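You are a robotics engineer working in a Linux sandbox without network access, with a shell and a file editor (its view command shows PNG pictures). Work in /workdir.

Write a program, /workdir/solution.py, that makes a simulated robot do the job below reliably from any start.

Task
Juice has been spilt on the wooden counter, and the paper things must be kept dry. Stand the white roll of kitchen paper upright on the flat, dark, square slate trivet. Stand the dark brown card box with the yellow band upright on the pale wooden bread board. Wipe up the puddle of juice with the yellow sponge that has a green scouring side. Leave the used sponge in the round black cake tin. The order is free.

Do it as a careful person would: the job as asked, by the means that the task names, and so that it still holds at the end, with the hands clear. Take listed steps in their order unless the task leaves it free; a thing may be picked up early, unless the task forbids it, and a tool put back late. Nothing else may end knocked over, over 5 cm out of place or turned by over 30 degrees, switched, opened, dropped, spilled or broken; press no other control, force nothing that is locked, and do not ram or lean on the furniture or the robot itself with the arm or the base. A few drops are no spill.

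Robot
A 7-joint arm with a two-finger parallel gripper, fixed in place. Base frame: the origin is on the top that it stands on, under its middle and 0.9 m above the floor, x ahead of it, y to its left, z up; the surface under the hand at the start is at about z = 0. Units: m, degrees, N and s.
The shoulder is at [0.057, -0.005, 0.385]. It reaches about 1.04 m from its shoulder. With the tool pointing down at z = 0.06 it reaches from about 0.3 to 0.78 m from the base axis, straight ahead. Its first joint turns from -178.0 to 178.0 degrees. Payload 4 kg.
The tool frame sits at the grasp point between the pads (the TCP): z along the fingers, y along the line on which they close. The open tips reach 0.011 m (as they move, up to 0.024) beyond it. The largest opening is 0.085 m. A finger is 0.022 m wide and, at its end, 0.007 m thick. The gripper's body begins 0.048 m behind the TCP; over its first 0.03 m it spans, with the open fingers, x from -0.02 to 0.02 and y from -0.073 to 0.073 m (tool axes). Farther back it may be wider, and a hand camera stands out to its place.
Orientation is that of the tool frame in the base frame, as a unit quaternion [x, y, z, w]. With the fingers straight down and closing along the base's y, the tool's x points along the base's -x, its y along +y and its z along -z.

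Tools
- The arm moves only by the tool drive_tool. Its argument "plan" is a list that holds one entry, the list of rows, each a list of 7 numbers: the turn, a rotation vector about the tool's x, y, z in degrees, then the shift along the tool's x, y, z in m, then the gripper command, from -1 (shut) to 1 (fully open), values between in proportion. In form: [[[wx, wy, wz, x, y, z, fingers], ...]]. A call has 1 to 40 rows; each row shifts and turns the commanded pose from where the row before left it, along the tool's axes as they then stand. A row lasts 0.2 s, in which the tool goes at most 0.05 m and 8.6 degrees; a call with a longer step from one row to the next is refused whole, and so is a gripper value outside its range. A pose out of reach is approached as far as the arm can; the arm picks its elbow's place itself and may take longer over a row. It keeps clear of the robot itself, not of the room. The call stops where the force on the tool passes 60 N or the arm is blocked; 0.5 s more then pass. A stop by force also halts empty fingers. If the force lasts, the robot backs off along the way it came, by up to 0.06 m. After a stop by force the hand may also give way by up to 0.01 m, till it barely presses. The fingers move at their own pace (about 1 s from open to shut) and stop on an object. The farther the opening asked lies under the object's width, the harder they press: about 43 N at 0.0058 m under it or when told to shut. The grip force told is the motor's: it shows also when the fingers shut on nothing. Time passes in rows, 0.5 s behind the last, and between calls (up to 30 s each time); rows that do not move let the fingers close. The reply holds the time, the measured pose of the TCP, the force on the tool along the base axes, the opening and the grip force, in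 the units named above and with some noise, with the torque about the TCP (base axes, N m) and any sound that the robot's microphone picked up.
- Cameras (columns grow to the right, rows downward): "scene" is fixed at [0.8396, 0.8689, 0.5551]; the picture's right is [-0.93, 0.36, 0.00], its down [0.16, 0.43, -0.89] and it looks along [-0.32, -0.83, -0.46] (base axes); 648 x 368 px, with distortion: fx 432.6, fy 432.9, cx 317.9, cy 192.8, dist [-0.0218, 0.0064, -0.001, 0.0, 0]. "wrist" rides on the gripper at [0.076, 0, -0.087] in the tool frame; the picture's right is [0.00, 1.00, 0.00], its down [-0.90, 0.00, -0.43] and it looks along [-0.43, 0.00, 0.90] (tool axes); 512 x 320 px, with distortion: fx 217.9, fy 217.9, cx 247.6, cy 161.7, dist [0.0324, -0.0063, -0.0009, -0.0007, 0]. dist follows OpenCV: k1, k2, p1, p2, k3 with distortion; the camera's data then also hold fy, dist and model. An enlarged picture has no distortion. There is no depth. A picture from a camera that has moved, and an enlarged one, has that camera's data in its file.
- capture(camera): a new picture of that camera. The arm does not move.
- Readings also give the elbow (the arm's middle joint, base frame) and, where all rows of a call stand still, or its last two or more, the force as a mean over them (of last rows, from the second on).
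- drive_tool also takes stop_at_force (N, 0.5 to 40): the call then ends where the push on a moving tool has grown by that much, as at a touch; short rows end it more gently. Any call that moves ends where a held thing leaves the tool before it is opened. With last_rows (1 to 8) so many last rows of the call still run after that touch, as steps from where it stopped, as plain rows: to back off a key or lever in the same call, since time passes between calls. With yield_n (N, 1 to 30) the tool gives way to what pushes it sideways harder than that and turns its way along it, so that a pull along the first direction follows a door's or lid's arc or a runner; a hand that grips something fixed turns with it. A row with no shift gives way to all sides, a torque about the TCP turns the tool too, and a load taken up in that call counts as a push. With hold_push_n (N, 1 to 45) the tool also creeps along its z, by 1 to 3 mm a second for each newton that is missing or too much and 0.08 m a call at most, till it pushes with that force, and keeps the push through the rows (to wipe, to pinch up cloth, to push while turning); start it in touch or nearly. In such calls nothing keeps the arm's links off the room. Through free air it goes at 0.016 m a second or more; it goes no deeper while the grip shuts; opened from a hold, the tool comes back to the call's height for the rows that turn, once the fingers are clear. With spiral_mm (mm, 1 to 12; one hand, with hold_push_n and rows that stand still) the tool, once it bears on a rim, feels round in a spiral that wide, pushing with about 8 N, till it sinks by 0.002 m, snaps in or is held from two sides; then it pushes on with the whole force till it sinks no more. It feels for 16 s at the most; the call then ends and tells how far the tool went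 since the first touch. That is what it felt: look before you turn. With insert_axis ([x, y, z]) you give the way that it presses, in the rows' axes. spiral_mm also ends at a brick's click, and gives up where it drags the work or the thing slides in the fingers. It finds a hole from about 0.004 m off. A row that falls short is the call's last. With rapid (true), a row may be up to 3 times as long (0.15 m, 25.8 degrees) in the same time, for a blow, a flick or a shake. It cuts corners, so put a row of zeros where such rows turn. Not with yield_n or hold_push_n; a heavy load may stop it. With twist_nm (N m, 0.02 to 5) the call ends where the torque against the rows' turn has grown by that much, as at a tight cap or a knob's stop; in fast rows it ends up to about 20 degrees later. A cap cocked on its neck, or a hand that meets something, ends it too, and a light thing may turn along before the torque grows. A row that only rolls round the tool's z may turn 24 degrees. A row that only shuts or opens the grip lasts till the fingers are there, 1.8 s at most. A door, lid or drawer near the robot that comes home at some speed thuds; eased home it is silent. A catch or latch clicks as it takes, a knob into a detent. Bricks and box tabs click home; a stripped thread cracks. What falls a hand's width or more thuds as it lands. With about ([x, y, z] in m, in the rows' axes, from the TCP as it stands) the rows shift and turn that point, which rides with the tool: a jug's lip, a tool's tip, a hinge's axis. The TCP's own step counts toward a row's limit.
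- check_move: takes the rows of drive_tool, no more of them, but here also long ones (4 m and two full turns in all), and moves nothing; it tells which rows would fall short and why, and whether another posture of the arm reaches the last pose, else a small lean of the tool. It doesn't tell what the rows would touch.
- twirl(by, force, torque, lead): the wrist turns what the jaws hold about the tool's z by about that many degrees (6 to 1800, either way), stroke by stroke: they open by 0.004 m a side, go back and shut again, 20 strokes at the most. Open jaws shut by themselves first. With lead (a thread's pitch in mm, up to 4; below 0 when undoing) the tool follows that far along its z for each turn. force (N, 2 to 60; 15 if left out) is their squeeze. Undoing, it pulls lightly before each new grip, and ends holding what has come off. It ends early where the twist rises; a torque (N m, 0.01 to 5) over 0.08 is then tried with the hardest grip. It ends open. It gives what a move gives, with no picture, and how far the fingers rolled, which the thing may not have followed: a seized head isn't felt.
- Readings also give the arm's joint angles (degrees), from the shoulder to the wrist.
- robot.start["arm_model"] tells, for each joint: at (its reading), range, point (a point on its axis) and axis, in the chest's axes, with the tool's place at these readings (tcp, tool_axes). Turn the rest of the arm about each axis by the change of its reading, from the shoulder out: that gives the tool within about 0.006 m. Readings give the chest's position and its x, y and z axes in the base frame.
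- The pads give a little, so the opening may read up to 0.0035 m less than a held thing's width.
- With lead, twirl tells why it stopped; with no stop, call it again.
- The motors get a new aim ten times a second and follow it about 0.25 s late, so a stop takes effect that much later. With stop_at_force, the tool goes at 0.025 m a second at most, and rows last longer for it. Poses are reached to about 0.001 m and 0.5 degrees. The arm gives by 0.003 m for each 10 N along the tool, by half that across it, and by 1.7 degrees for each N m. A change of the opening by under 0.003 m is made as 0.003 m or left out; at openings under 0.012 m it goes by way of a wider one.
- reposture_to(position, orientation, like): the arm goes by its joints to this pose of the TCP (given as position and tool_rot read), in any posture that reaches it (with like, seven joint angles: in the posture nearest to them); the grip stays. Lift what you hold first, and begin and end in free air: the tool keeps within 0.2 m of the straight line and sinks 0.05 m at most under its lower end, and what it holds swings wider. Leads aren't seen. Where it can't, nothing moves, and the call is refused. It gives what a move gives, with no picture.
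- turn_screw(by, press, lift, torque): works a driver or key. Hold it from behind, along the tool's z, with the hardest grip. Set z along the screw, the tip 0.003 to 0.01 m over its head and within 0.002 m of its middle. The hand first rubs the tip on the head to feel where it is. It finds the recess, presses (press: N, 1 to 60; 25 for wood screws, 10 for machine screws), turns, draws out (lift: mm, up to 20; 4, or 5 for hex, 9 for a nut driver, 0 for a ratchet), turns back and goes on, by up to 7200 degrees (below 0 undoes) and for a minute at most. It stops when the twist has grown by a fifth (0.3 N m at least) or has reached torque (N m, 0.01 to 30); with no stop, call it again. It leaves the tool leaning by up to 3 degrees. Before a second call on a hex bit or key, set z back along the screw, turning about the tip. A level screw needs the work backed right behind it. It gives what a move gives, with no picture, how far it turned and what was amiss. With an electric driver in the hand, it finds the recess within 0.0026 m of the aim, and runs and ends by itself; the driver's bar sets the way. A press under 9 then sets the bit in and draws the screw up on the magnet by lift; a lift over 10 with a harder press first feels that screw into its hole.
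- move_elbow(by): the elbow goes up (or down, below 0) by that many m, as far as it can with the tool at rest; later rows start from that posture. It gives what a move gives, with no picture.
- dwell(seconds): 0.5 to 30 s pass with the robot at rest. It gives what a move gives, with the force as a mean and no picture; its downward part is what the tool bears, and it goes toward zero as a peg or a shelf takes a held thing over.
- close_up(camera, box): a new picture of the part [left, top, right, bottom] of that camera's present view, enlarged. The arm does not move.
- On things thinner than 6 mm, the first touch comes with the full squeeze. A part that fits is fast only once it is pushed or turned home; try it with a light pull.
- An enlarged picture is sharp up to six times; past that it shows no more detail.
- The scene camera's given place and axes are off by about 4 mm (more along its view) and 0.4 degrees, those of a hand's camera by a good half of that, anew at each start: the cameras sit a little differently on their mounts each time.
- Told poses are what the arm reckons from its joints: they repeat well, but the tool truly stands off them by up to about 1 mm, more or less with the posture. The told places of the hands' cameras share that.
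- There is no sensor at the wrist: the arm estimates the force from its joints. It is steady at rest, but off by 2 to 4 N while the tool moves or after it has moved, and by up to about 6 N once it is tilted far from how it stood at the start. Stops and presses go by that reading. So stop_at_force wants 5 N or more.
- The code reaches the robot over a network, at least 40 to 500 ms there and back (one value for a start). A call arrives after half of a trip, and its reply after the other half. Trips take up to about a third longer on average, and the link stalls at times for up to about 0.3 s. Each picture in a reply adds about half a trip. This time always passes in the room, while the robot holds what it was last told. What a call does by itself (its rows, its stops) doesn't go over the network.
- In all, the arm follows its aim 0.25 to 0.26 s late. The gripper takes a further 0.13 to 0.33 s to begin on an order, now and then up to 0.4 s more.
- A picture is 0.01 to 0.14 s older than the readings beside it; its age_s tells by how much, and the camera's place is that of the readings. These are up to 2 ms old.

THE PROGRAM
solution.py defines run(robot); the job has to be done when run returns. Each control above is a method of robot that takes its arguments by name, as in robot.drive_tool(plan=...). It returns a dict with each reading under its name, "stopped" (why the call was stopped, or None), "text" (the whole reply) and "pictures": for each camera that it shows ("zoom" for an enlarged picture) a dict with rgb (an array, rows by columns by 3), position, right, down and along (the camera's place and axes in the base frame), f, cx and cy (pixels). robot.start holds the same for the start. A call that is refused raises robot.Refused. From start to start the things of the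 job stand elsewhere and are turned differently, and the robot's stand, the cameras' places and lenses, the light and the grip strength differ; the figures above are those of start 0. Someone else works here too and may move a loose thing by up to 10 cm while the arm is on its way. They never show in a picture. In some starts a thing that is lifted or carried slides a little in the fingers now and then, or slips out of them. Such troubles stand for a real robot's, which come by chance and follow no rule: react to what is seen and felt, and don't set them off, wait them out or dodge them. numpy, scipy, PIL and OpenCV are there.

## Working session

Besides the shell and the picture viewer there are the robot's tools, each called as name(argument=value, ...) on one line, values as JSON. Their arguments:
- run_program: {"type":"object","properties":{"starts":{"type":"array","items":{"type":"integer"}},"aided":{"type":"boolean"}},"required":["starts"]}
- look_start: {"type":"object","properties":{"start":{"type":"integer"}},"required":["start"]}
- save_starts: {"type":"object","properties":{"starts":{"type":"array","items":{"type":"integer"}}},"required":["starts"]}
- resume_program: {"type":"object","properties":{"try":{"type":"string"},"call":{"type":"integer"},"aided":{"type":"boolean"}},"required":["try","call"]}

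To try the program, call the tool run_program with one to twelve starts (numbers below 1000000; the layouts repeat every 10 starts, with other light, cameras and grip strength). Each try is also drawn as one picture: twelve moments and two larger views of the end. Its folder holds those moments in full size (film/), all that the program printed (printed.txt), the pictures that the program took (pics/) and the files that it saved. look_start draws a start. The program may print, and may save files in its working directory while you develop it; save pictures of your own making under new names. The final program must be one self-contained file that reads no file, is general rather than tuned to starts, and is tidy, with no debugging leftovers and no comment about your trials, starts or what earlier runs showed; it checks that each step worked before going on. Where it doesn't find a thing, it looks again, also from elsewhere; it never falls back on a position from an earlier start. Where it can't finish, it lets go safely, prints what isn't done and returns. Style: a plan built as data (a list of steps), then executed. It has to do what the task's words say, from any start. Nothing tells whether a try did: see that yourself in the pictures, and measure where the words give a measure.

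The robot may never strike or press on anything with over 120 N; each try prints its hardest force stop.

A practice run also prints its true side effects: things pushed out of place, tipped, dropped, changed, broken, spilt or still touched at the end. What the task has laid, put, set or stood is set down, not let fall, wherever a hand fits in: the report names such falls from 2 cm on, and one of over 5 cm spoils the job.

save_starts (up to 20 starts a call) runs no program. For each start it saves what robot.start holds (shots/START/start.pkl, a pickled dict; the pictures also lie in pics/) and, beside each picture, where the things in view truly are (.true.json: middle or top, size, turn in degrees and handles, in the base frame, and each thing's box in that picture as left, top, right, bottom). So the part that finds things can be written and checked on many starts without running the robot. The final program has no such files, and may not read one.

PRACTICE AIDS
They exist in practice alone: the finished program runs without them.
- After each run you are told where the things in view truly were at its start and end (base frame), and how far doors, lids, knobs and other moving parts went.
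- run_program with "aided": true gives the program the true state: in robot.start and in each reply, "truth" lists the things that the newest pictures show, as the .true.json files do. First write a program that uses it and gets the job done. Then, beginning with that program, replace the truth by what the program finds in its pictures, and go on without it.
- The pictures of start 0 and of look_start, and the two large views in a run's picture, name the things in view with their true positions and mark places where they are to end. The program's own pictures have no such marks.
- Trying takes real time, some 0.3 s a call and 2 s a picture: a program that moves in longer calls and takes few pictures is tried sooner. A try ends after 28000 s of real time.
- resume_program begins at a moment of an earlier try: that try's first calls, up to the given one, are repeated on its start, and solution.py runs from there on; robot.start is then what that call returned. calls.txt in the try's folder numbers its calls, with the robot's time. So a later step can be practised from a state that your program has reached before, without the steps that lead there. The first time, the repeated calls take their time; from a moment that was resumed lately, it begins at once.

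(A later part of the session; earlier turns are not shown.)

View /workdir/dev/a.png

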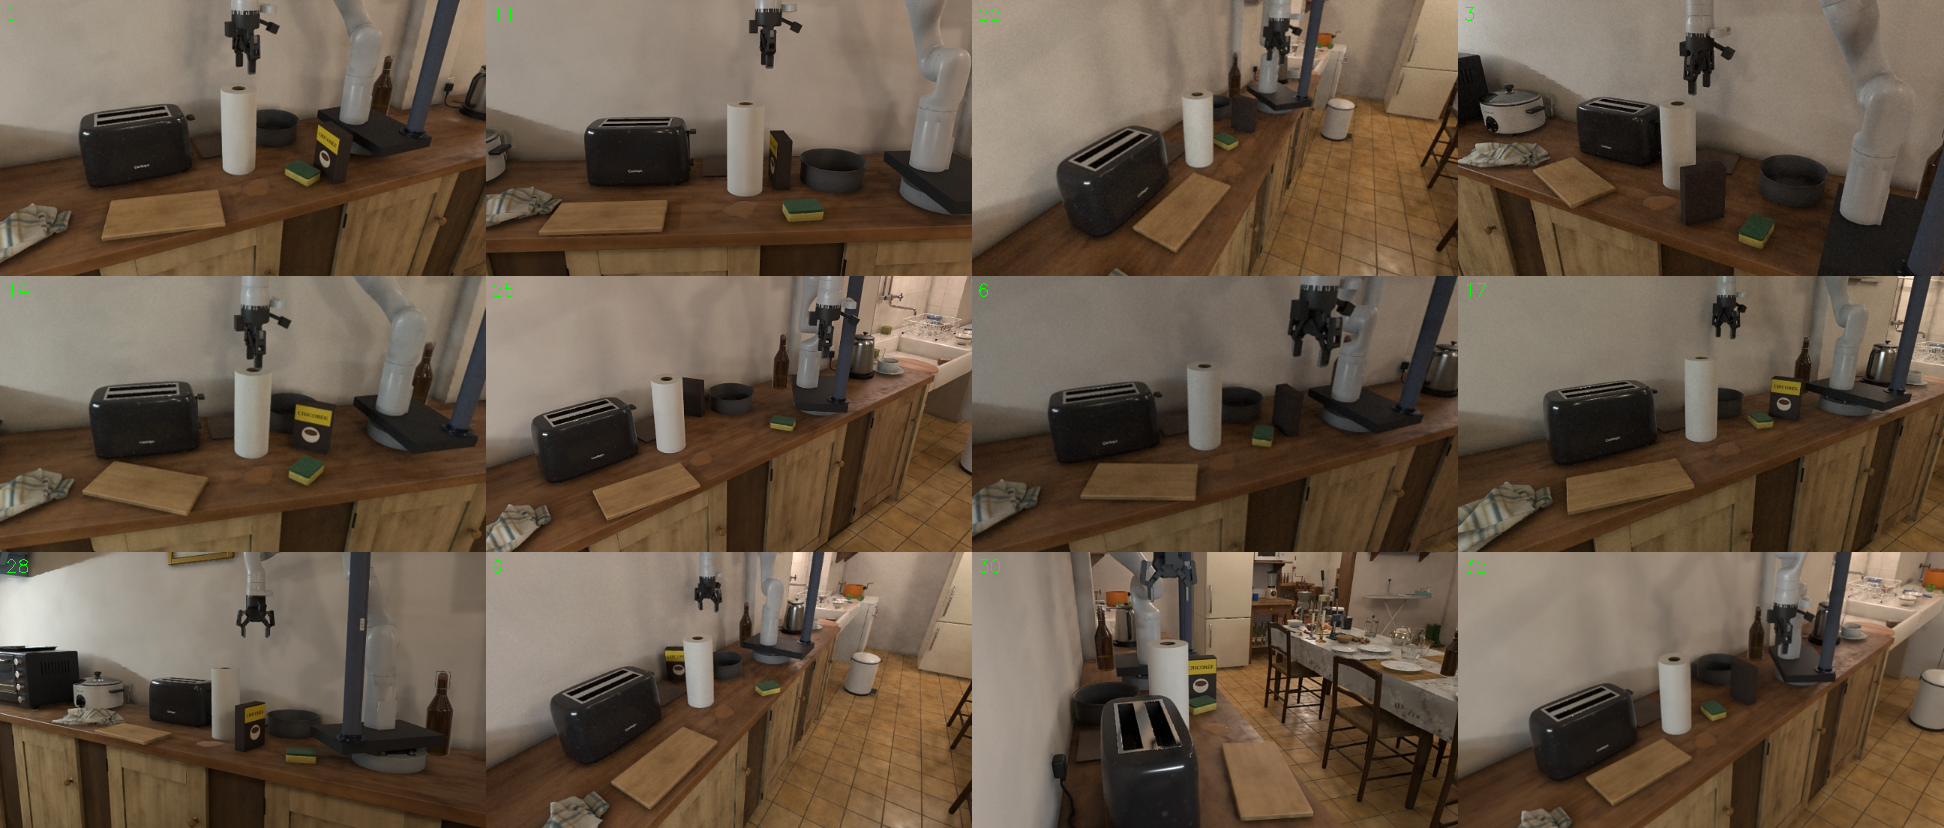

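```bash
cd /workdir && wc -l dev/src.py && sed -n 1,420p dev/src.py
```

```text
1293 dev/src.py
"""Stand the paper things in dry places, wipe up the juice and leave the sponge in the cake tin.

Units are metres and degrees. A pose of the tool is (x, y, z, yaw, tilt): at tilt 0 the fingers
point down, the hand camera is on the side that yaw points to and the fingers close across it;
a positive tilt swings the fingertips toward that side.
"""
from dataclasses import dataclass, replace
from functools import lru_cache
from itertools import compress, product
from typing import Callable, NamedTuple

import cv2
import numpy as np
from scipy import ndimage
from scipy.spatial import cKDTree
from scipy.spatial.transform import Rotation


class Trouble(Exception):
    """Something did not go as planned."""


class NoWay(Trouble):
    """No clear and reachable way was found; nothing has moved."""


# ---------------------------------------------------------------- geometry

def heading(yaw):
    return np.stack([np.cos(np.radians(yaw)), np.sin(np.radians(yaw))], axis=-1)


def bearing(vectors):
    return np.degrees(np.arctan2(vectors[..., 1], vectors[..., 0]))


def turned(vectors, yaw):
    cos, sin = np.cos(np.radians(yaw)), np.sin(np.radians(yaw))
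    x, y = vectors[..., 0], vectors[..., 1]
    return np.stack([cos * x - sin * y, sin * x + cos * y], axis=-1)


def at_height(points, z):
    return np.concatenate([points, np.broadcast_to(z, points.shape[:-1])[..., None]], axis=-1)


def wrapped(angle, period=360.0):
    return (angle + period / 2) % period - period / 2


def nearest_angle(angle, reference, period=360.0):
    return reference + wrapped(angle - reference, period)


def grid(*axes):
    return np.stack(np.meshgrid(*axes, indexing='ij'), axis=-1)


def attitude(poses):
    yaw, tilt = poses[..., 3], poses[..., 4]
    return Rotation.from_euler('ZYX', np.stack([yaw, -tilt, np.full_like(yaw, 180.0)], -1), degrees=True)


def carried(poses, points):
    """Base-frame places of tool-frame points at each of the poses."""
    return poses[:, None, :3] + points @ attitude(poses).as_matrix().transpose(0, 2, 1)


def raised(pose, by):
    return pose + [0, 0, by, 0, 0]


def subdivide(waypoints, shift, turn):
    """Poses along the waypoints, at most the given shift and turn apart."""
    poses = [waypoints[0]]
    for a, b in zip(waypoints, waypoints[1:]):
        count = max(np.linalg.norm(b[:3] - a[:3]) / shift, np.linalg.norm(b[3:] - a[3:]) / turn)
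        poses.extend(np.linspace(a, b, int(np.ceil(count - 1e-6)) + 1)[1:])
    return np.array(poses)


def prism_distance(sideways, upward):
    """Signed distance to a prism, from the signed distances to its outline and to its span of heights."""
    outside = np.hypot(np.maximum(sideways, 0), np.maximum(upward, 0))
    return outside + np.minimum(np.maximum(sideways, upward), 0)


@dataclass(frozen=True)
class Prism:
    """An upright block, cylinder or tub; x, y, z is the middle of its foot and its length lies along yaw."""
    length: float
    width: float
    height: float
    round: bool = False
    hollow: bool = False
    x: float = 0.0
    y: float = 0.0
    z: float = 0.0
    yaw: float = 0.0

    @property
    def xy(self):
        return np.array([self.x, self.y])

    @property
    def top(self):
        return self.z + self.height

    @property
    def floor(self):
        """The height at which another thing stands on or in this one."""
        return self.z + 0.004 if self.hollow else self.top

    @property
    def symmetry(self):
        """The least turn after which a block looks the same."""
        return 90.0 if self.length == self.width else 180.0

    def at(self, xy, yaw, z=None):
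        return replace(self, x=xy[0], y=xy[1], yaw=yaw, z=self.z if z is None else z)

    def shift_from(self, other):
        """How far its rim lies from that of the same prism in another place."""
        turn = 0.0 if self.round else wrapped(self.yaw - other.yaw, self.symmetry)
        return np.linalg.norm(self.xy - other.xy) + abs(np.radians(turn)) * self.length / 2

    def outline(self, count):
        """Points round the outline and their outward normals, in the prism's own axes."""
        if self.round:
            normals = heading(np.arange(count) * 360.0 / count)
            return normals * self.length / 2, normals
        points, normals = [], []
        for side, (depth, span) in enumerate([(self.length, self.width), (self.width, self.length)] * 2):
            share = max(3, round(count / 2 * span / (self.length + self.width)))
            along = ((np.arange(share) + 0.5) / share - 0.5) * span
            points.append(turned(np.c_[np.full(share, depth / 2), along], 90 * side))
            normals.append(np.tile(heading(90 * side), (share, 1)))
        return np.vstack(points), np.vstack(normals)

    def skin(self, grow=0.0):
        """Base-frame points round the foot and round the top, corners included."""
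        points, normals = self.outline(20)
        points = points + grow * normals
        if not self.round:
            corners = grid([-1, 1], [-1, 1]).reshape(-1, 2) * [self.length / 2 + grow, self.width / 2 + grow]
            points = np.vstack([points, corners])
        points = self.xy + turned(points, self.yaw)
        return np.vstack([at_height(points, self.z), at_height(points, self.top)])

    def sideways(self, points):
        """Signed distance of points from the outline, seen from above."""
        local = turned(points[..., :2] - self.xy, -self.yaw)
        if self.round:
            return np.linalg.norm(local, axis=-1) - self.length / 2
        return prism_distance(np.abs(local[..., 0]) - self.length / 2, np.abs(local[..., 1]) - self.width / 2)

    def distance(self, points):
        sideways, z = self.sideways(points), points[..., 2]
        return prism_distance(np.abs(sideways) if self.hollow else sideways, np.maximum(self.z - z, z - self.top))


@dataclass(frozen=True)
class Counter:
    """The counter runs along a wall; normal points from the wall into the room."""
    normal: np.ndarray
    wall: float
    edge: float

    def from_wall(self, points):
        return points[..., :2] @ self.normal - self.wall

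    def point(self, along, out):
        """The place that lies so far along the counter from the arm's axis and so far out from the wall."""
        forward = turned(self.normal, -90 * np.sign(self.normal[1]))
        outward = out - self.from_wall(ARM_AXIS)
        return ARM_AXIS + np.multiply.outer(along, forward) + np.multiply.outer(outward, self.normal)

    def cells(self, size):
        along, out = np.arange(-0.05, 1.3, size), np.arange(0, self.edge - self.wall, size)
        return self.point(*np.meshgrid(along, out, indexing='ij'))


# ---------------------------------------------------------------- the robot

ARM_AXIS = np.array([0.06, 0.0])
SHOULDER = np.array([0.06, 0.0, 0.385])
WRIST_REACH = (0.262, 0.725)
UPPER_ARM, FOREARM, HAND = 0.4208, 0.3143, 0.3095
EASY_JOINTS = np.radians([[-110, 110], [2, 120], [-45, 45], [12, 142], [-65, 65], [-112, 112], [-165, 165]])
JOINT_SLACK = np.radians([3, 3, 20, 3, 20, 3, 3])
FULL_OPENING = 0.085
LINK_RADIUS = 0.055
STAND = (Prism(0.212, 0.348, 0.10, x=0.016, y=0.039),
         Prism(0.18, 0.18, 0.06, round=True, x=0.06),
         Prism(0.11, 0.11, 0.44, round=True, x=0.06),
         Prism(0.07, 0.07, 1.2, round=True, x=-0.055, y=0.168))


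def hand_balls(opening):
    """Balls (x, y, z, radius) in the tool frame that cover the fingers, the gripper and its cameras."""
    half = opening / 2
    side = np.array([[0, half + 0.003, 0.008, 0.012], [0, half + 0.004, -0.012, 0.012],
                     [0, half + 0.012, -0.035, 0.018], [0, 0.6 * half + 0.025, -0.062, 0.024],
                     [0.06, 0.02, -0.16, 0.03]])
    middle = [[0, 0, -0.085, 0.04], [0, 0, -0.12, 0.042], [0, 0, -0.16, 0.047], [0, 0, -0.21, 0.047],
              [0, 0, -0.26, 0.05], [0, 0, -0.31, 0.06], [0.076, 0, -0.097, 0.026], [0.05, 0, -0.12, 0.025]]
    return np.vstack([side, side * [1, -1, 1, 1], middle])


def finger_hulls(opening):
    """Tool-frame corners of convex pieces that cover what the hand camera sees of the gripper."""
    half = opening / 2
    tip = 0.027 - 0.17 * opening
    pad = grid([-0.013, 0.013], [half - 0.003, half + 0.01], [tip - 0.042, tip]).reshape(-1, 3)
    link = np.vstack([grid([-0.016, 0.016], [half - 0.003, half + 0.026], [tip - 0.036]).reshape(-1, 3),
                      grid([-0.022, 0.022], [0.01, 0.075], [-0.062]).reshape(-1, 3)])
    palm = grid([-0.03, 0.03], [-0.04, 0.04], [-0.052]).reshape(-1, 3)
    return [pad, link, pad * [1, -1, 1], link * [1, -1, 1], palm]


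def shoulder_to_wrist(poses):
    tilt = np.radians(poses[..., 4:])
    backward = np.concatenate([-heading(poses[..., 3]) * np.sin(tilt), np.cos(tilt)], axis=-1)
    return poses[..., :3] + HAND * backward - SHOULDER


def strain(poses):
    """How far each pose lies outside what the arm reaches with its upper arm leaning forward; 0 inside."""
    wrists = shoulder_to_wrist(poses)
    span = np.linalg.norm(wrists, axis=1)
    from_elbow = np.hypot(np.hypot(wrists[:, 0], wrists[:, 1]) - 0.045, np.minimum(wrists[:, 2] - UPPER_ARM, 0))
    twist = np.abs(poses[:, 3] - bearing(wrists))
    excesses = [WRIST_REACH[0] - span, span - WRIST_REACH[1], FOREARM - from_elbow, (twist - 158) / 500]
    return np.max(excesses, axis=0, initial=0.0)


class Arm:
    """Drives the robot and foresees what its joints will do."""

    def __init__(self, robot):
        self.robot, self.state = robot, robot.start
        model = self.state['arm_model']
        chest, axes = np.array(self.state['chest position']), np.array(self.state['chest axes'])
        self.zero = np.radians(model['at'])
        self.points, self.axes = chest + np.array(model['point']) @ axes, np.array(model['axis']) @ axes
        self.tcp, self.tool_axes = chest + np.array(model['tcp']) @ axes, (np.array(model['tool_axes']) @ axes).T
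        self.aim = FULL_OPENING
        self.yaw = 0.0

    @property
    def joints(self):
        return np.radians(self.state['joint angles'])

    @property
    def opening(self):
        return self.state['opening']

    @property
    def pose(self):
        yaw, pitch, _ = Rotation.from_quat(self.state['tool_rot']).as_euler('ZYX', degrees=True)
        return np.r_[self.state['position'], nearest_angle(yaw, self.yaw), -pitch]

    def forward(self, joints):
        """Points on the joints, their axes, and the tool's place and axes."""
        rotation, shift, points, axes = np.eye(3), np.zeros(3), [], []
        turns = Rotation.from_rotvec(self.axes * (joints - self.zero)[:, None]).as_matrix()
        for turn, point, axis in zip(turns, self.points, self.axes):
            points.append(rotation @ point + shift)
            axes.append(rotation @ axis)
            shift, rotation = shift + rotation @ (point - turn @ point), rotation @ turn
        return np.array(points), np.array(axes), rotation @ self.tcp + shift, rotation @ self.tool_axes

    def inverse(self, joints, pose):
        """The joint angles for a pose, by damped least squares from the given ones, or None."""
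        wanted = attitude(pose).as_matrix()
        for _ in range(40):
            points, axes, tcp, tool_axes = self.forward(joints)
            error = np.r_[pose[:3] - tcp, 0.3 * Rotation.from_matrix(wanted @ tool_axes.T).as_rotvec()]
            if np.abs(error).max() < 5e-4:
                return joints
            jacobian = np.vstack([np.cross(axes, tcp - points).T, 0.3 * axes.T])
            joints = joints + jacobian.T @ np.linalg.solve(jacobian @ jacobian.T + 4e-4 * np.eye(6), error)
        return None

    def rehearse(self, joints, poses):
        """The last joint angles and points on the links as the tool follows the poses; None, None if that is hard."""
        low = np.minimum(EASY_JOINTS[:, 0], joints - JOINT_SLACK)
        high = np.maximum(EASY_JOINTS[:, 1], joints + JOINT_SLACK)
        links = []
        for pose in poses:
            following = self.inverse(joints, pose)
            if following is None or np.any((following < low) | (following > high) | (np.abs(following - joints) > 0.3)):
                return None, None
            joints = following
            points = self.forward(joints)[0]
            links += [np.linspace(points[2], points[3], 4), np.linspace(points[3], points[5], 6)]
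        return joints, np.vstack(links)

    def paced(self, poses, turn):
        """The poses, with more put between them where a joint would turn by more than so many degrees in a row."""
        joints, paced = self.joints, [poses[0]]
        for pose in poses[1:]:
            following = self.inverse(joints, pose)
            following = joints if following is None else following
            count = np.clip(np.ceil(np.degrees(np.abs(following - joints)[:6].max()) / turn), 1, 6)
            paced.extend(np.linspace(paced[-1], pose, int(count) + 1)[1:])
            joints = following
        return np.array(paced)

    def drive(self, rows, **options):
        for first in range(0, len(rows), 40):
            self.state = self.robot.drive_tool(plan=[rows[first:first + 40]], **options)
            if self.state['stopped']:
                break
        return self.state['stopped']

    def move(self, waypoints, step=0.04, turn=8.0, **options):
        """Follows the waypoints; returns why the arm stopped on the way, or None."""
        poses = self.paced(subdivide([self.pose, *waypoints], step, turn), 0.75 * turn)
        frames = [Rotation.from_quat(self.state['tool_rot']), *attitude(poses[1:])]
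        rows = [np.r_[(old.inv() * new).as_rotvec(degrees=True), old.inv().apply(shift), self.fingers()].tolist()
                for old, new, shift in zip(frames, frames[1:], np.diff(poses[:, :3], axis=0))]
        stopped = self.drive(rows, **options)
        self.yaw = bearing(self.pose[:2] - ARM_AXIS) + np.degrees(self.joints[6]) if stopped else poses[-1, 3]
        return stopped

    def go(self, waypoints, step=0.04, turn=8.0, **options):
        """Like move, but the arm has to arrive; a small miss is made good once the arm has come to rest."""
        def miss():
            return np.linalg.norm(self.pose[:3] - waypoints[-1][:3])

        stopped = self.move(waypoints, step, turn, **options)
        if not stopped and 0.004 < miss() < 0.03:
            self.grip(self.aim)
            stopped = self.move(waypoints[-1:], 0.005, turn, **options)
        if stopped or miss() > 0.008:
            raise Trouble(f'the hand did not arrive: {stopped or "out of reach"}')

    def fingers(self):
        return 2 * self.aim / FULL_OPENING - 1

    def grip(self, opening):
        self.aim = opening
        self.drive([[0, 0, 0, 0, 0, 0, self.fingers()]] * 2)

    def upright(self, pose):
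        """The joint angles for a pose with the elbow up and the arm in one upright plane, or None."""
        azimuth = bearing(pose[:2] - ARM_AXIS)
        return self.inverse(np.radians([azimuth, 15, 0, 85, 0, 80, pose[3] - azimuth]), pose)

    def straighten(self, pose):
        """Goes to a pose in free air in the upright posture."""
        like = self.upright(pose)
        if like is None:
            raise NoWay('no upright posture reaches that pose')
        self.state = self.robot.reposture_to(position=pose[:3].tolist(), orientation=attitude(pose).as_quat().tolist(),
                                             like=np.degrees(like).tolist())
        self.yaw = pose[3]
        if self.state['stopped']:
            raise Trouble(f'the arm did not take up its posture: {self.state["stopped"]}')

    def photograph(self):
        return self.robot.capture(camera='wrist')['pictures']['wrist']


# ---------------------------------------------------------------- seeing

def ramp(values, zero, one):
    return np.clip((values - zero) / (one - zero), 0, 1)


class View:
    """A picture as log brightness, redness and yellowness, with NaN where the hand hides the scene."""

    def __init__(self, picture, hulls=()):
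        self.camera = picture
        logs = np.log(cv2.GaussianBlur(picture['rgb'].astype(np.float32), (0, 0), 0.9) + 4)
        self.colour = np.dstack([logs.mean(-1), logs[..., 0] - logs[..., 1], logs[..., 1] - logs[..., 2]])
        self.colour[self.covered(hulls)] = np.nan

    def project(self, points, clamp=False):
        """Pixels of base-frame points; far outside the view they are NaN, or with clamp only rough."""
        camera = self.camera
        offsets = points - camera['position']
        depth = np.maximum(offsets @ camera['along'], 1e-3)
        x, y = offsets @ camera['right'] / depth, offsets @ camera['down'] / depth
        k1, k2, p1, p2, k3 = camera['dist']
        r2 = x * x + y * y
        r2 = np.where(r2 < 2.6, r2, 0.0 if clamp else np.nan)
        gain = 1 + r2 * (k1 + r2 * (k2 + r2 * k3))
        if not clamp:
            x, y = x + 2 * p1 * x * y + p2 * (r2 + 2 * x * x), y + p1 * (r2 + 2 * y * y) + 2 * p2 * x * y
        return np.stack([camera['f'] * gain * x + camera['cx'], camera['fy'] * gain * y + camera['cy']], axis=-1)

    def covered(self, hulls):
        """The pixels that the convex hulls of some sets of points cover."""
        mask = np.zeros(self.camera['rgb'].shape[:2], np.uint8)
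        for points in hulls:
            points = points[(points - self.camera['position']) @ self.camera['along'] > 0.005]
            if len(points) > 2:
                pixels = self.project(points, clamp=True).round().astype(np.int32)
                cv2.fillConvexPoly(mask, cv2.convexHull(pixels), 1)
        return mask > 0

    def sample(self, layer, points):
        pixels = np.nan_to_num(self.project(points), nan=-9.0)
        return ndimage.map_coordinates(layer, [pixels[..., 1], pixels[..., 0]], order=1, cval=np.nan)

    def colours_at(self, points):
        return np.stack([self.sample(self.colour[..., channel], points) for channel in range(3)])

    def layer(self, tint, wood, hidden, margin=0.006):
        """How much each pixel has a tint, judged against the colour of the wood; NaN behind the hidden prisms."""
        layer = tint(*np.moveaxis(self.colour - wood, -1, 0))
        layer[self.covered([prism.skin(margin) for prism in hidden])] = np.nan
        return layer


# Tints: how much a colour, taken relative to that of the counter's wood, is like that of a thing.
```

```bash
cd /workdir && sed -n 420,850p dev/src.py
```

```text
def warmth(red, yellow):
    return red - 0.5 * yellow


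def greyish(red, yellow):
    return ramp(red + yellow, -0.12, -0.32)


def dark(light, red, yellow):
    return greyish(red, yellow) * ramp(light, 0.5, 0.2) * ramp(red, -0.6, -0.45)


def black(light, red, yellow):
    return dark(light, red, yellow) * ramp(warmth(red, yellow), -0.04, -0.09)


def brown_or_yellow(light, red, yellow):
    brown = greyish(red, yellow) * ramp(light, 0.3, -0.05) * ramp(warmth(red, yellow), -0.12, -0.07)
    return np.maximum(brown, ramp(yellow, 0.4, 0.7))


def white(light, red, yellow):
    return ramp(red + yellow, -0.25, -0.45) * ramp(light, 0.1, 0.6)


def pale(light, red, yellow):
    hue = ramp(warmth(red, yellow), -0.04, -0.08) * ramp(warmth(red, yellow), -0.17, -0.135)
    return hue * ramp(light, 0.2, 0.45) * ramp(yellow, -0.32, -0.22)


def green(light, red, yellow):
    return ramp(red, -0.4, -0.7)


def wooden(light, red, yellow):
    return ramp(red + yellow, -0.35, -0.15) * ramp(red, -0.3, -0.15)


def orange(light, red, yellow):
    return np.where((red > -0.1) & (yellow > -0.2) & (np.abs(light) < 0.7), red + yellow + 0.25 * light, np.nan)


def is_wood(light, red, yellow):
    return (red + yellow > 0.55) & (light > 3.3) & (red > 0.72 * yellow)


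def find_counter(views):
    """Fits the two parallel lines that part the pale wall, the wood and the tiled floor."""
    step = 0.01
    points = grid(np.arange(-0.2, 1.2, step), np.arange(-1.1, 1.1, step)).reshape(-1, 2)
    points = points[np.linalg.norm(points, axis=1) < 1.15]
    wood, wall, floor = np.zeros((3, len(points)))
    for view in views:
        light, red, yellow = view.colours_at(at_height(points, 0.0))
        wood += is_wood(light, red, yellow)
        wall += (red + yellow < 0.45) & (light > 4.2)
        floor += (red + yellow > 0.55) & (light > 3.3) & (red > 0) & (red < 0.62 * yellow)
    lines = np.arange(-1.2, 1.2, step)
    fits = []
    for normal in heading(np.arange(0, 360, 1.0)):
        strips = np.searchsorted(lines, points @ normal)
        behind = np.cumsum(np.bincount(strips, wall - 3 * wood - 3 * floor, len(lines)))
        ahead = -np.cumsum(np.bincount(strips, floor - wood, len(lines))) + (floor - wood).sum()
        back = np.argmax(np.where((lines > -0.7) & (lines < -0.15), behind, -np.inf))
        front = np.argmax(np.where((lines > 0.1) & (lines < 0.7), ahead, -np.inf))
        fits.append((behind[back] + ahead[front], Counter(normal, lines[back], lines[front])))
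    return max(fits, key=lambda fit: fit[0])[1]


class Kind(NamedTuple):
    """What a thing looks like."""
    shape: Prism
    tint: Callable
    taper: float = 0.0      # how far its foot lies inside its top; a large one where only the top has the tint
    hole: float = 0.0       # the width of a round hole in its top
    farthest: float = 0.85  # how far from the arm's axis it is looked for


KINDS = {
    'roll': Kind(Prism(0.11, 0.11, 0.27, round=True), white, hole=0.04),
    'box': Kind(Prism(0.115, 0.045, 0.16), brown_or_yellow),
    'tin': Kind(Prism(0.21, 0.21, 0.075, round=True, hollow=True), black, taper=0.015),
    'sponge': Kind(Prism(0.09, 0.06, 0.032), green, taper=1.0),
    'board': Kind(Prism(0.30, 0.15, 0.014), pale, taper=1.0, farthest=1.15),
    'trivet': Kind(Prism(0.17, 0.17, 0.008), dark, taper=1.0),
}
SUPPORTS = ('tin', 'board', 'trivet')


class Matcher:
    """Finds a thing by how well its silhouette parts its tint from the surroundings in some views."""

    def __init__(self, kind, views, wood, hidden, foot_at):
        self.kind, self.foot_at = kind, foot_at
        self.layers = [(view, view.layer(kind.tint, wood, hidden)) for view in views]
        self.expected = 1.0

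    def contrasts(self, places, foot, gaps, count):
        """For each place (x, y, yaw) and point of the silhouette: the contrast across it, and whether it is in view."""
        shape = self.kind.shape
        points, normals = shape.outline(count)
        tapers = np.full(len(points), self.kind.taper)
        if self.kind.hole:
            points, normals = np.vstack([points, normals * self.kind.hole / 2]), np.vstack([normals, -normals])
            tapers = np.r_[tapers, np.ones(count)]
        points, normals = places[:, None, :2] + turned(points, places[:, 2:]), turned(normals, places[:, 2:])
        total, seen = 0.0, 0
        for view, layer in self.layers:
            eye = view.camera['position']
            outward = ((points - eye[:2]) * normals).sum(-1)
            by_top = outward * (eye[2] - foot) > (outward - tapers) * (eye[2] - foot - shape.height)
            edge, z = points - (tapers * ~by_top)[..., None] * normals, foot + shape.height * by_top
            for gap in gaps:
                inner, outer = (view.sample(layer, at_height(edge + way * gap * normals, z)) for way in (-1, 1))
                total, seen = total + np.nan_to_num(inner - outer), seen + np.isfinite(inner - outer)
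        return total / np.maximum(seen, 1), seen > 0

    def share_in_view(self, thing):
        return self.contrasts(np.array([[*thing.xy, thing.yaw]]), thing.z, (0.008,), 32)[1].mean()

    def rate(self, places, foot, gaps, count):
        """The mean contrast; if less than the expected share of the silhouette is in view, the rest counts as none."""
        contrast, seen = self.contrasts(places, foot, gaps, count)
        return contrast.mean(-1) / np.maximum(seen.mean(-1), self.expected)

    def fit(self, place):
        """Climbs from a place to the nearest best one; returns its score and the thing standing there."""
        foot = self.foot_at(place[:2])
        moves = grid([0, -1, 1], [0, -1, 1], [0] if self.kind.shape.round else [0, -1, 1]).reshape(-1, 3)
        for size in (0.006, 0.003, 0.0015, 0.0007):
            for _ in range(8):
                places = place + moves * [size, size, np.degrees(2 * size / self.kind.shape.length)]
                best = np.argmax(self.rate(places, foot, (0.002, 0.005, 0.009), 48))
                place = places[best]
                if best == 0:
                    break
        foot = self.foot_at(place[:2])
        return self.rate(place[None], foot, (0.008,), 32)[0], self.kind.shape.at(place[:2], place[2], foot)

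    def search(self, spots):
        """The score of the best fit that starts from one of the spots, and that fit."""
        shape = self.kind.shape
        if not shape.round:
            middles = [view.sample(layer, at_height(spots, shape.height)) for view, layer in self.layers]
            spots = spots[~(np.array(middles) < 0.2).all(0)]
        yaws = [0.0] if shape.round else np.arange(0, shape.symmetry, 10.0)
        places = np.vstack([at_height(spots, yaw) for yaw in yaws])
        scores = self.rate(places, 0.0, (0.012,), 20)
        fits = [(0.0, None)]
        while len(places) and len(fits) <= 3:
            seed = places[np.argmax(scores)]
            fits.append(self.fit(seed))
            apart = np.linalg.norm(places[:, :2] - seed[:2], axis=1) > 0.04
            places, scores = places[apart], scores[apart]
        return max(fits, key=lambda fit: fit[0])


class World:
    """What is known of the counter and of all that is on it."""
    POOR_FIT, FAIR_FIT, GOOD_FIT = 0.3, 0.5, 0.6
    JUICE_CELL = 0.003
    CLUTTER_HEIGHT = 0.21
    CLUTTER_OVERHANG = 0.03

    def __init__(self, views):
        self.counter = find_counter(views)
        self.cells, self.fine_cells = self.counter.cells(0.01), self.counter.cells(self.JUICE_CELL)
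        colours = np.hstack([view.colours_at(at_height(self.cells.reshape(-1, 2), 0.0)) for view in views])
        self.wood = np.median(colours[:, is_wood(*colours)], axis=1)
        self.things = {}
        self.clutter = cKDTree(np.zeros((0, 2)))
        self.spill = None
        self.wet = np.zeros(self.fine_cells.shape[:2], bool)

    @property
    def juice(self):
        return self.fine_cells[self.wet]

    def thing(self, name):
        if name not in self.things:
            raise Trouble(f'the {name} is not to be seen standing anywhere')
        return self.things[name]

    def foot_at(self, xy):
        """The height of what a thing at that place stands on."""
        supports = [self.things[name] for name in SUPPORTS if name in self.things]
        return max([support.floor for support in supports if support.sideways(xy) < 0], default=0.0)

    def matcher(self, name, views):
        """A matcher for a thing, blind where taller things stand, and the spots at which the thing could be."""
        kind = KINDS[name]
        taller = [thing for thing in self.things.values() if thing.height > kind.shape.height and not thing.hollow]
        spots = self.cells.reshape(-1, 2)
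        for thing in [] if name in SUPPORTS else taller:
            spots = spots[thing.sideways(spots) > 0.01]
        foot_at = (lambda xy: 0.0) if name in SUPPORTS else self.foot_at
        return Matcher(kind, views, self.wood, [*taller, STAND[0]], foot_at), spots

    def locate(self, name, views):
        """Looks for a thing near its last place, then all over the counter; forgets it if it is nowhere."""
        matcher, spots = self.matcher(name, views)
        areas = [(ARM_AXIS, KINDS[name].farthest, 0.85)]
        if name in self.things:
            share = matcher.share_in_view(self.things[name])
            if share < 0.25:
                return
            areas.insert(0, (self.things.pop(name).xy, 0.13, max(0.6, share)))
        for middle, radius, matcher.expected in areas:
            score, found = matcher.search(spots[np.linalg.norm(spots - middle, axis=-1) < radius])
            debug('locate', name, score, found, matcher.expected)
            if score > self.FAIR_FIT:
                self.things[name] = found
                return

    def follow(self, name, view):
        """Keeps up with a thing from a single view; False if it has plainly gone."""
        (matcher, spots), last = self.matcher(name, [view]), self.things[name]
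        share = matcher.expected = matcher.share_in_view(last)
        if share < 0.25:
            return True
        score, found = matcher.fit(np.r_[last.xy, last.yaw])
        debug('locate', name + '?', score, found, share)
        if score > self.GOOD_FIT and share > 0.5:
            self.things[name] = found
        if score < (0.8 if share > 0.5 else self.POOR_FIT):
            matcher.expected = max(0.6, share)
            other_score, other = matcher.search(spots[np.linalg.norm(spots - last.xy, axis=-1) < 0.13])
            debug('locate', name + '??', other_score, other, share)
            if other_score > max(self.GOOD_FIT, score + 0.15):
                score, self.things[name] = other_score, other
        return score > self.POOR_FIT or share < 0.6

    def sag(self, name, thing, view):
        """How much lower than the given thing the one in the view seems to be, judged by its size."""
        matcher = Matcher(KINDS[name], [view], self.wood, [], self.foot_at)
        nudges = grid(np.arange(-6, 7) * 0.002, np.arange(-3, 4) * 0.0015).reshape(-1, 2)
        places = at_height(thing.xy + turned(nudges, thing.yaw), thing.yaw)
        sags = np.arange(-0.006, 0.056, 0.002)
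        scores = [matcher.contrasts(places, thing.z - sag, (0.001, 0.002), 48) for sag in sags]
        scores = [(contrast.sum(-1) / np.maximum(seen.sum(-1), 12)).max() for contrast, seen in scores]
        debug('sag', sags[np.argmax(scores)], (np.array(scores) * 100).round().astype(int))
        return sags[np.argmax(ndimage.gaussian_filter1d(scores, 1.0))]

    def overhead(self, views, tint, cells, margin):
        """A tint at points of the bare counter, one map for each view."""
        hidden, points = [*self.things.values(), *STAND[:2]], at_height(cells, 0.0)
        return np.array([view.sample(view.layer(tint, self.wood, hidden, margin), points) for view in views])

    def map_clutter(self, views):
        """Whatever hides a broad patch of wood from every view and is not a known thing is an obstacle."""
        maps = self.overhead(views, wooden, self.cells, 0.006)
        patches = np.isfinite(maps).any(0) & ~(maps > 0.5).any(0)
        self.clutter = cKDTree(self.cells[ndimage.binary_opening(patches, np.ones((5, 5)))])

    def map_juice(self, views):
        """Juice is more orange than the wood round it. Where no view shows the counter, the old map stands."""
        maps = self.overhead(views, orange, self.fine_cells, 0.012)
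        for layer in maps:
            known = np.isfinite(layer)
            levels = np.where(known, layer, np.median(layer[known]) if known.any() else 0.0)
            layer -= (cv2.medianBlur(np.clip(levels * 200 + 128, 0, 255).astype(np.uint8), 75) - 128.0) / 200
        seen = np.isfinite(maps).sum(0)
        excess = np.nansum(maps, 0) / np.maximum(seen, 1)
        wet = ndimage.binary_opening(excess > 0.13, np.ones((3, 3)))
        debug('juice', excess, wet)
        labels, count = ndimage.label(wet)
        if self.spill is None:
            sure = (seen > 1) & (np.linalg.norm(self.fine_cells - ARM_AXIS, axis=-1) < 0.85)
            weights = ndimage.sum(excess * sure, labels, range(1, count + 1)) * self.JUICE_CELL ** 2
            if count == 0 or weights.max() < 2e-4:
                return
            self.spill = labels == 1 + np.argmax(weights)
        wet &= np.isin(labels, labels[ndimage.binary_dilation(self.spill, iterations=2)])
        self.wet = np.where(seen > 0, wet, self.wet)

    def distance(self, points, ignore=()):
        """How far points are from the wall, the robot's stand, the clutter and the things."""
        sideways = self.clutter.query(points[..., :2], distance_upper_bound=0.2)[0] - self.CLUTTER_OVERHANG
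        prisms = [*STAND, *(thing for name, thing in self.things.items() if name not in ignore)]
        return np.min([self.counter.from_wall(points), prism_distance(sideways, points[..., 2] - self.CLUTTER_HEIGHT),
                       *(prism.distance(points) for prism in prisms)], axis=0)


# ---------------------------------------------------------------- planning

class Grip(NamedTuple):
    """Where the tool holds a thing: along its length, across it and up from its foot, and with what tilt."""
    along: float
    across: float
    up: float
    tilt: float = 0.0
    cost: float = 0.0

    def offset(self, yaw):
        return turned(np.array([self.along, self.across]), yaw)

    def pose(self, thing):
        return np.r_[thing.xy + self.offset(thing.yaw), thing.z + self.up, thing.yaw, self.tilt]


class Handling(NamedTuple):
    grips: list
    opening: float          # of the fingers as they come and go
    squeeze: float          # the opening that is asked for to hold it
    widths: tuple           # the least and the greatest opening that it shows when held
    standoff: float         # the rise that frees the fingers
    sink: float = 0.0       # how far the fingers sink as they open, so that it cannot cling to one of them
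    paper: bool = True
    deep: bool = False      # held so deep that it could slide onto the counter and still be in the fingers


HANDLING = {
    # The roll is too wide for the jaws, so one finger goes into its core.
    'roll': Handling([Grip(0, side * 0.037, 0.262) for side in (1, -1)],
                     opening=0.055, squeeze=0.0, widths=(0.022, 0.04), standoff=0.045, sink=0.008),
    # A tilted grip on the box lengthens the arm's reach.
    'box': Handling([Grip(0, 0, 0.133), Grip(-0.03, 0, 0.137, 20, 0.2),
                     Grip(-0.036, 0, 0.137, 35, 0.35), Grip(-0.036, 0, 0.137, 48, 0.48)],
                    opening=0.075, squeeze=0.0, widths=(0.036, 0.056), standoff=0.065, deep=True),
    # The sponge is held high up, so that the fingertips stay off the counter as it wipes.
    'sponge': Handling([Grip(along, 0, 0.029, tilt, abs(tilt) / 50 + abs(along) * 20)
                        for along, tilt in product((0, -0.012, 0.012), (0, -12, 12, -24, 24))],
                       opening=0.082, squeeze=0.045, widths=(0.035, 0.063), standoff=0.04, paper=False),
}
CARRY_HEIGHT = 0.028
LOOK_HEIGHT = 0.035


class Load(NamedTuple):
    name: str
    grip: Grip

    @lru_cache(maxsize=64)
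    def points(self, grow=0.0):
        """Tool-frame points on the held thing."""
        shape = KINDS[self.name].shape
        pose = self.grip.pose(shape)
        return attitude(pose).inv().apply(shape.skin(grow) - pose[:3])

    def standing(self, pose, foot):
        """The held thing as it stands once the tool has let go of it at a pose."""
        return KINDS[self.name].shape.at(pose[:2] - self.grip.offset(pose[3]), pose[3], foot)


class Option(NamedTuple):
    """Some work for the tool: the poses that it goes through once it has come to the first of them."""
    cost: float
    poses: np.ndarray
    grip: Grip = None


class Task(NamedTuple):
    """What is to be done with a load: its options, what they may touch, and a test of what is to follow."""
    options: Callable
    touching: tuple = ()
    leads_on: Callable = None


def reachable(options):
    """The options that the arm can reach, cheapest first."""
    options = list(options)
    if not options:
        return []
    firsts = np.cumsum([0] + [len(option.poses) for option in options[:-1]])
    within = np.logical_and.reduceat(strain(np.vstack([option.poses for option in options])) == 0, firsts)
    return sorted((option for option, good in zip(options, within) if good), key=lambda option: option.cost)


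def needed(choice):
    if choice is None:
        raise NoWay('there is no clear way within reach')
    return choice


class Planner:
    """Lists what the tool could do, and finds clear ways to it."""
    TIGHT, TRAVEL, ROOMY = 0.003, 0.018, 0.04
    PATIENCE = 36

    def __init__(self, arm, world):
        self.arm, self.world = arm, world
        self.dead_ends = 0

    def clearance(self, poses, opening, load=None, ignore=()):
        """At each pose, the least gap between the hand or its load and anything else.

        A load also has to stay over the counter, and paper off the juice.
        """
        balls = hand_balls(opening)
        if load is None:
            return (self.world.distance(carried(poses, balls[:, :3]), ignore) - balls[:, 3]).min(1)
        foot, _ = np.split(load.points(), 2)
        balls = np.vstack([balls, at_height(foot, 0.0)])
        points = carried(poses, balls[:, :3])
        gaps = (self.world.distance(points, (*ignore, load.name)) - balls[:, 3]).min(1)
        shadow = points[:, balls[:, 3] == 0, :2]
        gaps = np.minimum(gaps, self.world.counter.edge - shadow.mean(1) @ self.world.counter.normal)
        if HANDLING[load.name].paper:
            gaps = np.minimum(gaps, cKDTree(self.world.juice).query(shadow)[0].min(1) - 0.005)
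        return gaps

    def ways(self, start, goal, load):
        """Waypoints that may lead from start to goal, best first: a load stays low, an empty hand goes over things."""
        shift = goal[:2] - start[:2]
        sideways = turned(shift / max(np.linalg.norm(shift), 1e-6), 90)
        lowest, ways = min(start[2], goal[2]), []
        heights = [lowest] + [z for z in lowest + np.array([0.02, 0.04, 0.07, 0.11, 0.16, 0.22, 0.3]) if z < 0.46]
        bulges = (0, -0.05, 0.05, -0.1, 0.1, -0.17, 0.17, -0.25, 0.25)
        for z, bulge, share, square in product(heights, bulges, (0.5, 0, 1), (True, False)):
            first, last = (raised(end, max(0.0, z - end[2])) for end in (start, goal))
            middle = (first[:3] + last[:3]) / 2 + [*(bulge * sideways), 0]
            via = np.r_[middle, start[3:] + share * (goal[3:] - start[3:])]
            cost = abs(bulge) + 0.04 * abs(share - 0.5) + 0.15 * (not square) + (8 * z if load else abs(z - 0.33))
            ways.append((cost, np.array([start, first, via, last, goal] if square else [start, via, goal])))
        distinct = {way[np.r_[True, np.diff(way, axis=0).any(1)]].tobytes(): (cost, way)
                    for cost, way in sorted(ways, key=lambda entry: -entry[0])}
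        return [way for _, way in sorted(distinct.values(), key=lambda entry: entry[0])]

    def route(self, start, joints, work, opening, load):
        """Waypoints from start to the work's first pose, and the joint angles at the end of the work; or None."""
        ends = np.array([start, work[0]])
        end_gaps, start_strain = self.clearance(ends, opening, load) - 0.003, strain(ends)[0]
        ways, rehearsals = self.ways(*ends, load), 0
        middles = np.array([way[len(way) // 2] for way in ways])
        for way in compress(ways, self.clearance(middles, opening, load) >= min(self.TRAVEL, *end_gaps)):
            poses = subdivide(way, 0.02, 7)
            near = np.linalg.norm(poses[:, None, :2] - ends[:, :2], axis=-1) < 0.05
            if (strain(poses) > near[:, 0] * (start_strain + 0.003)).any():
                continue
            least_gaps = np.where(near, end_gaps, np.inf).min(1, initial=self.TRAVEL)
```

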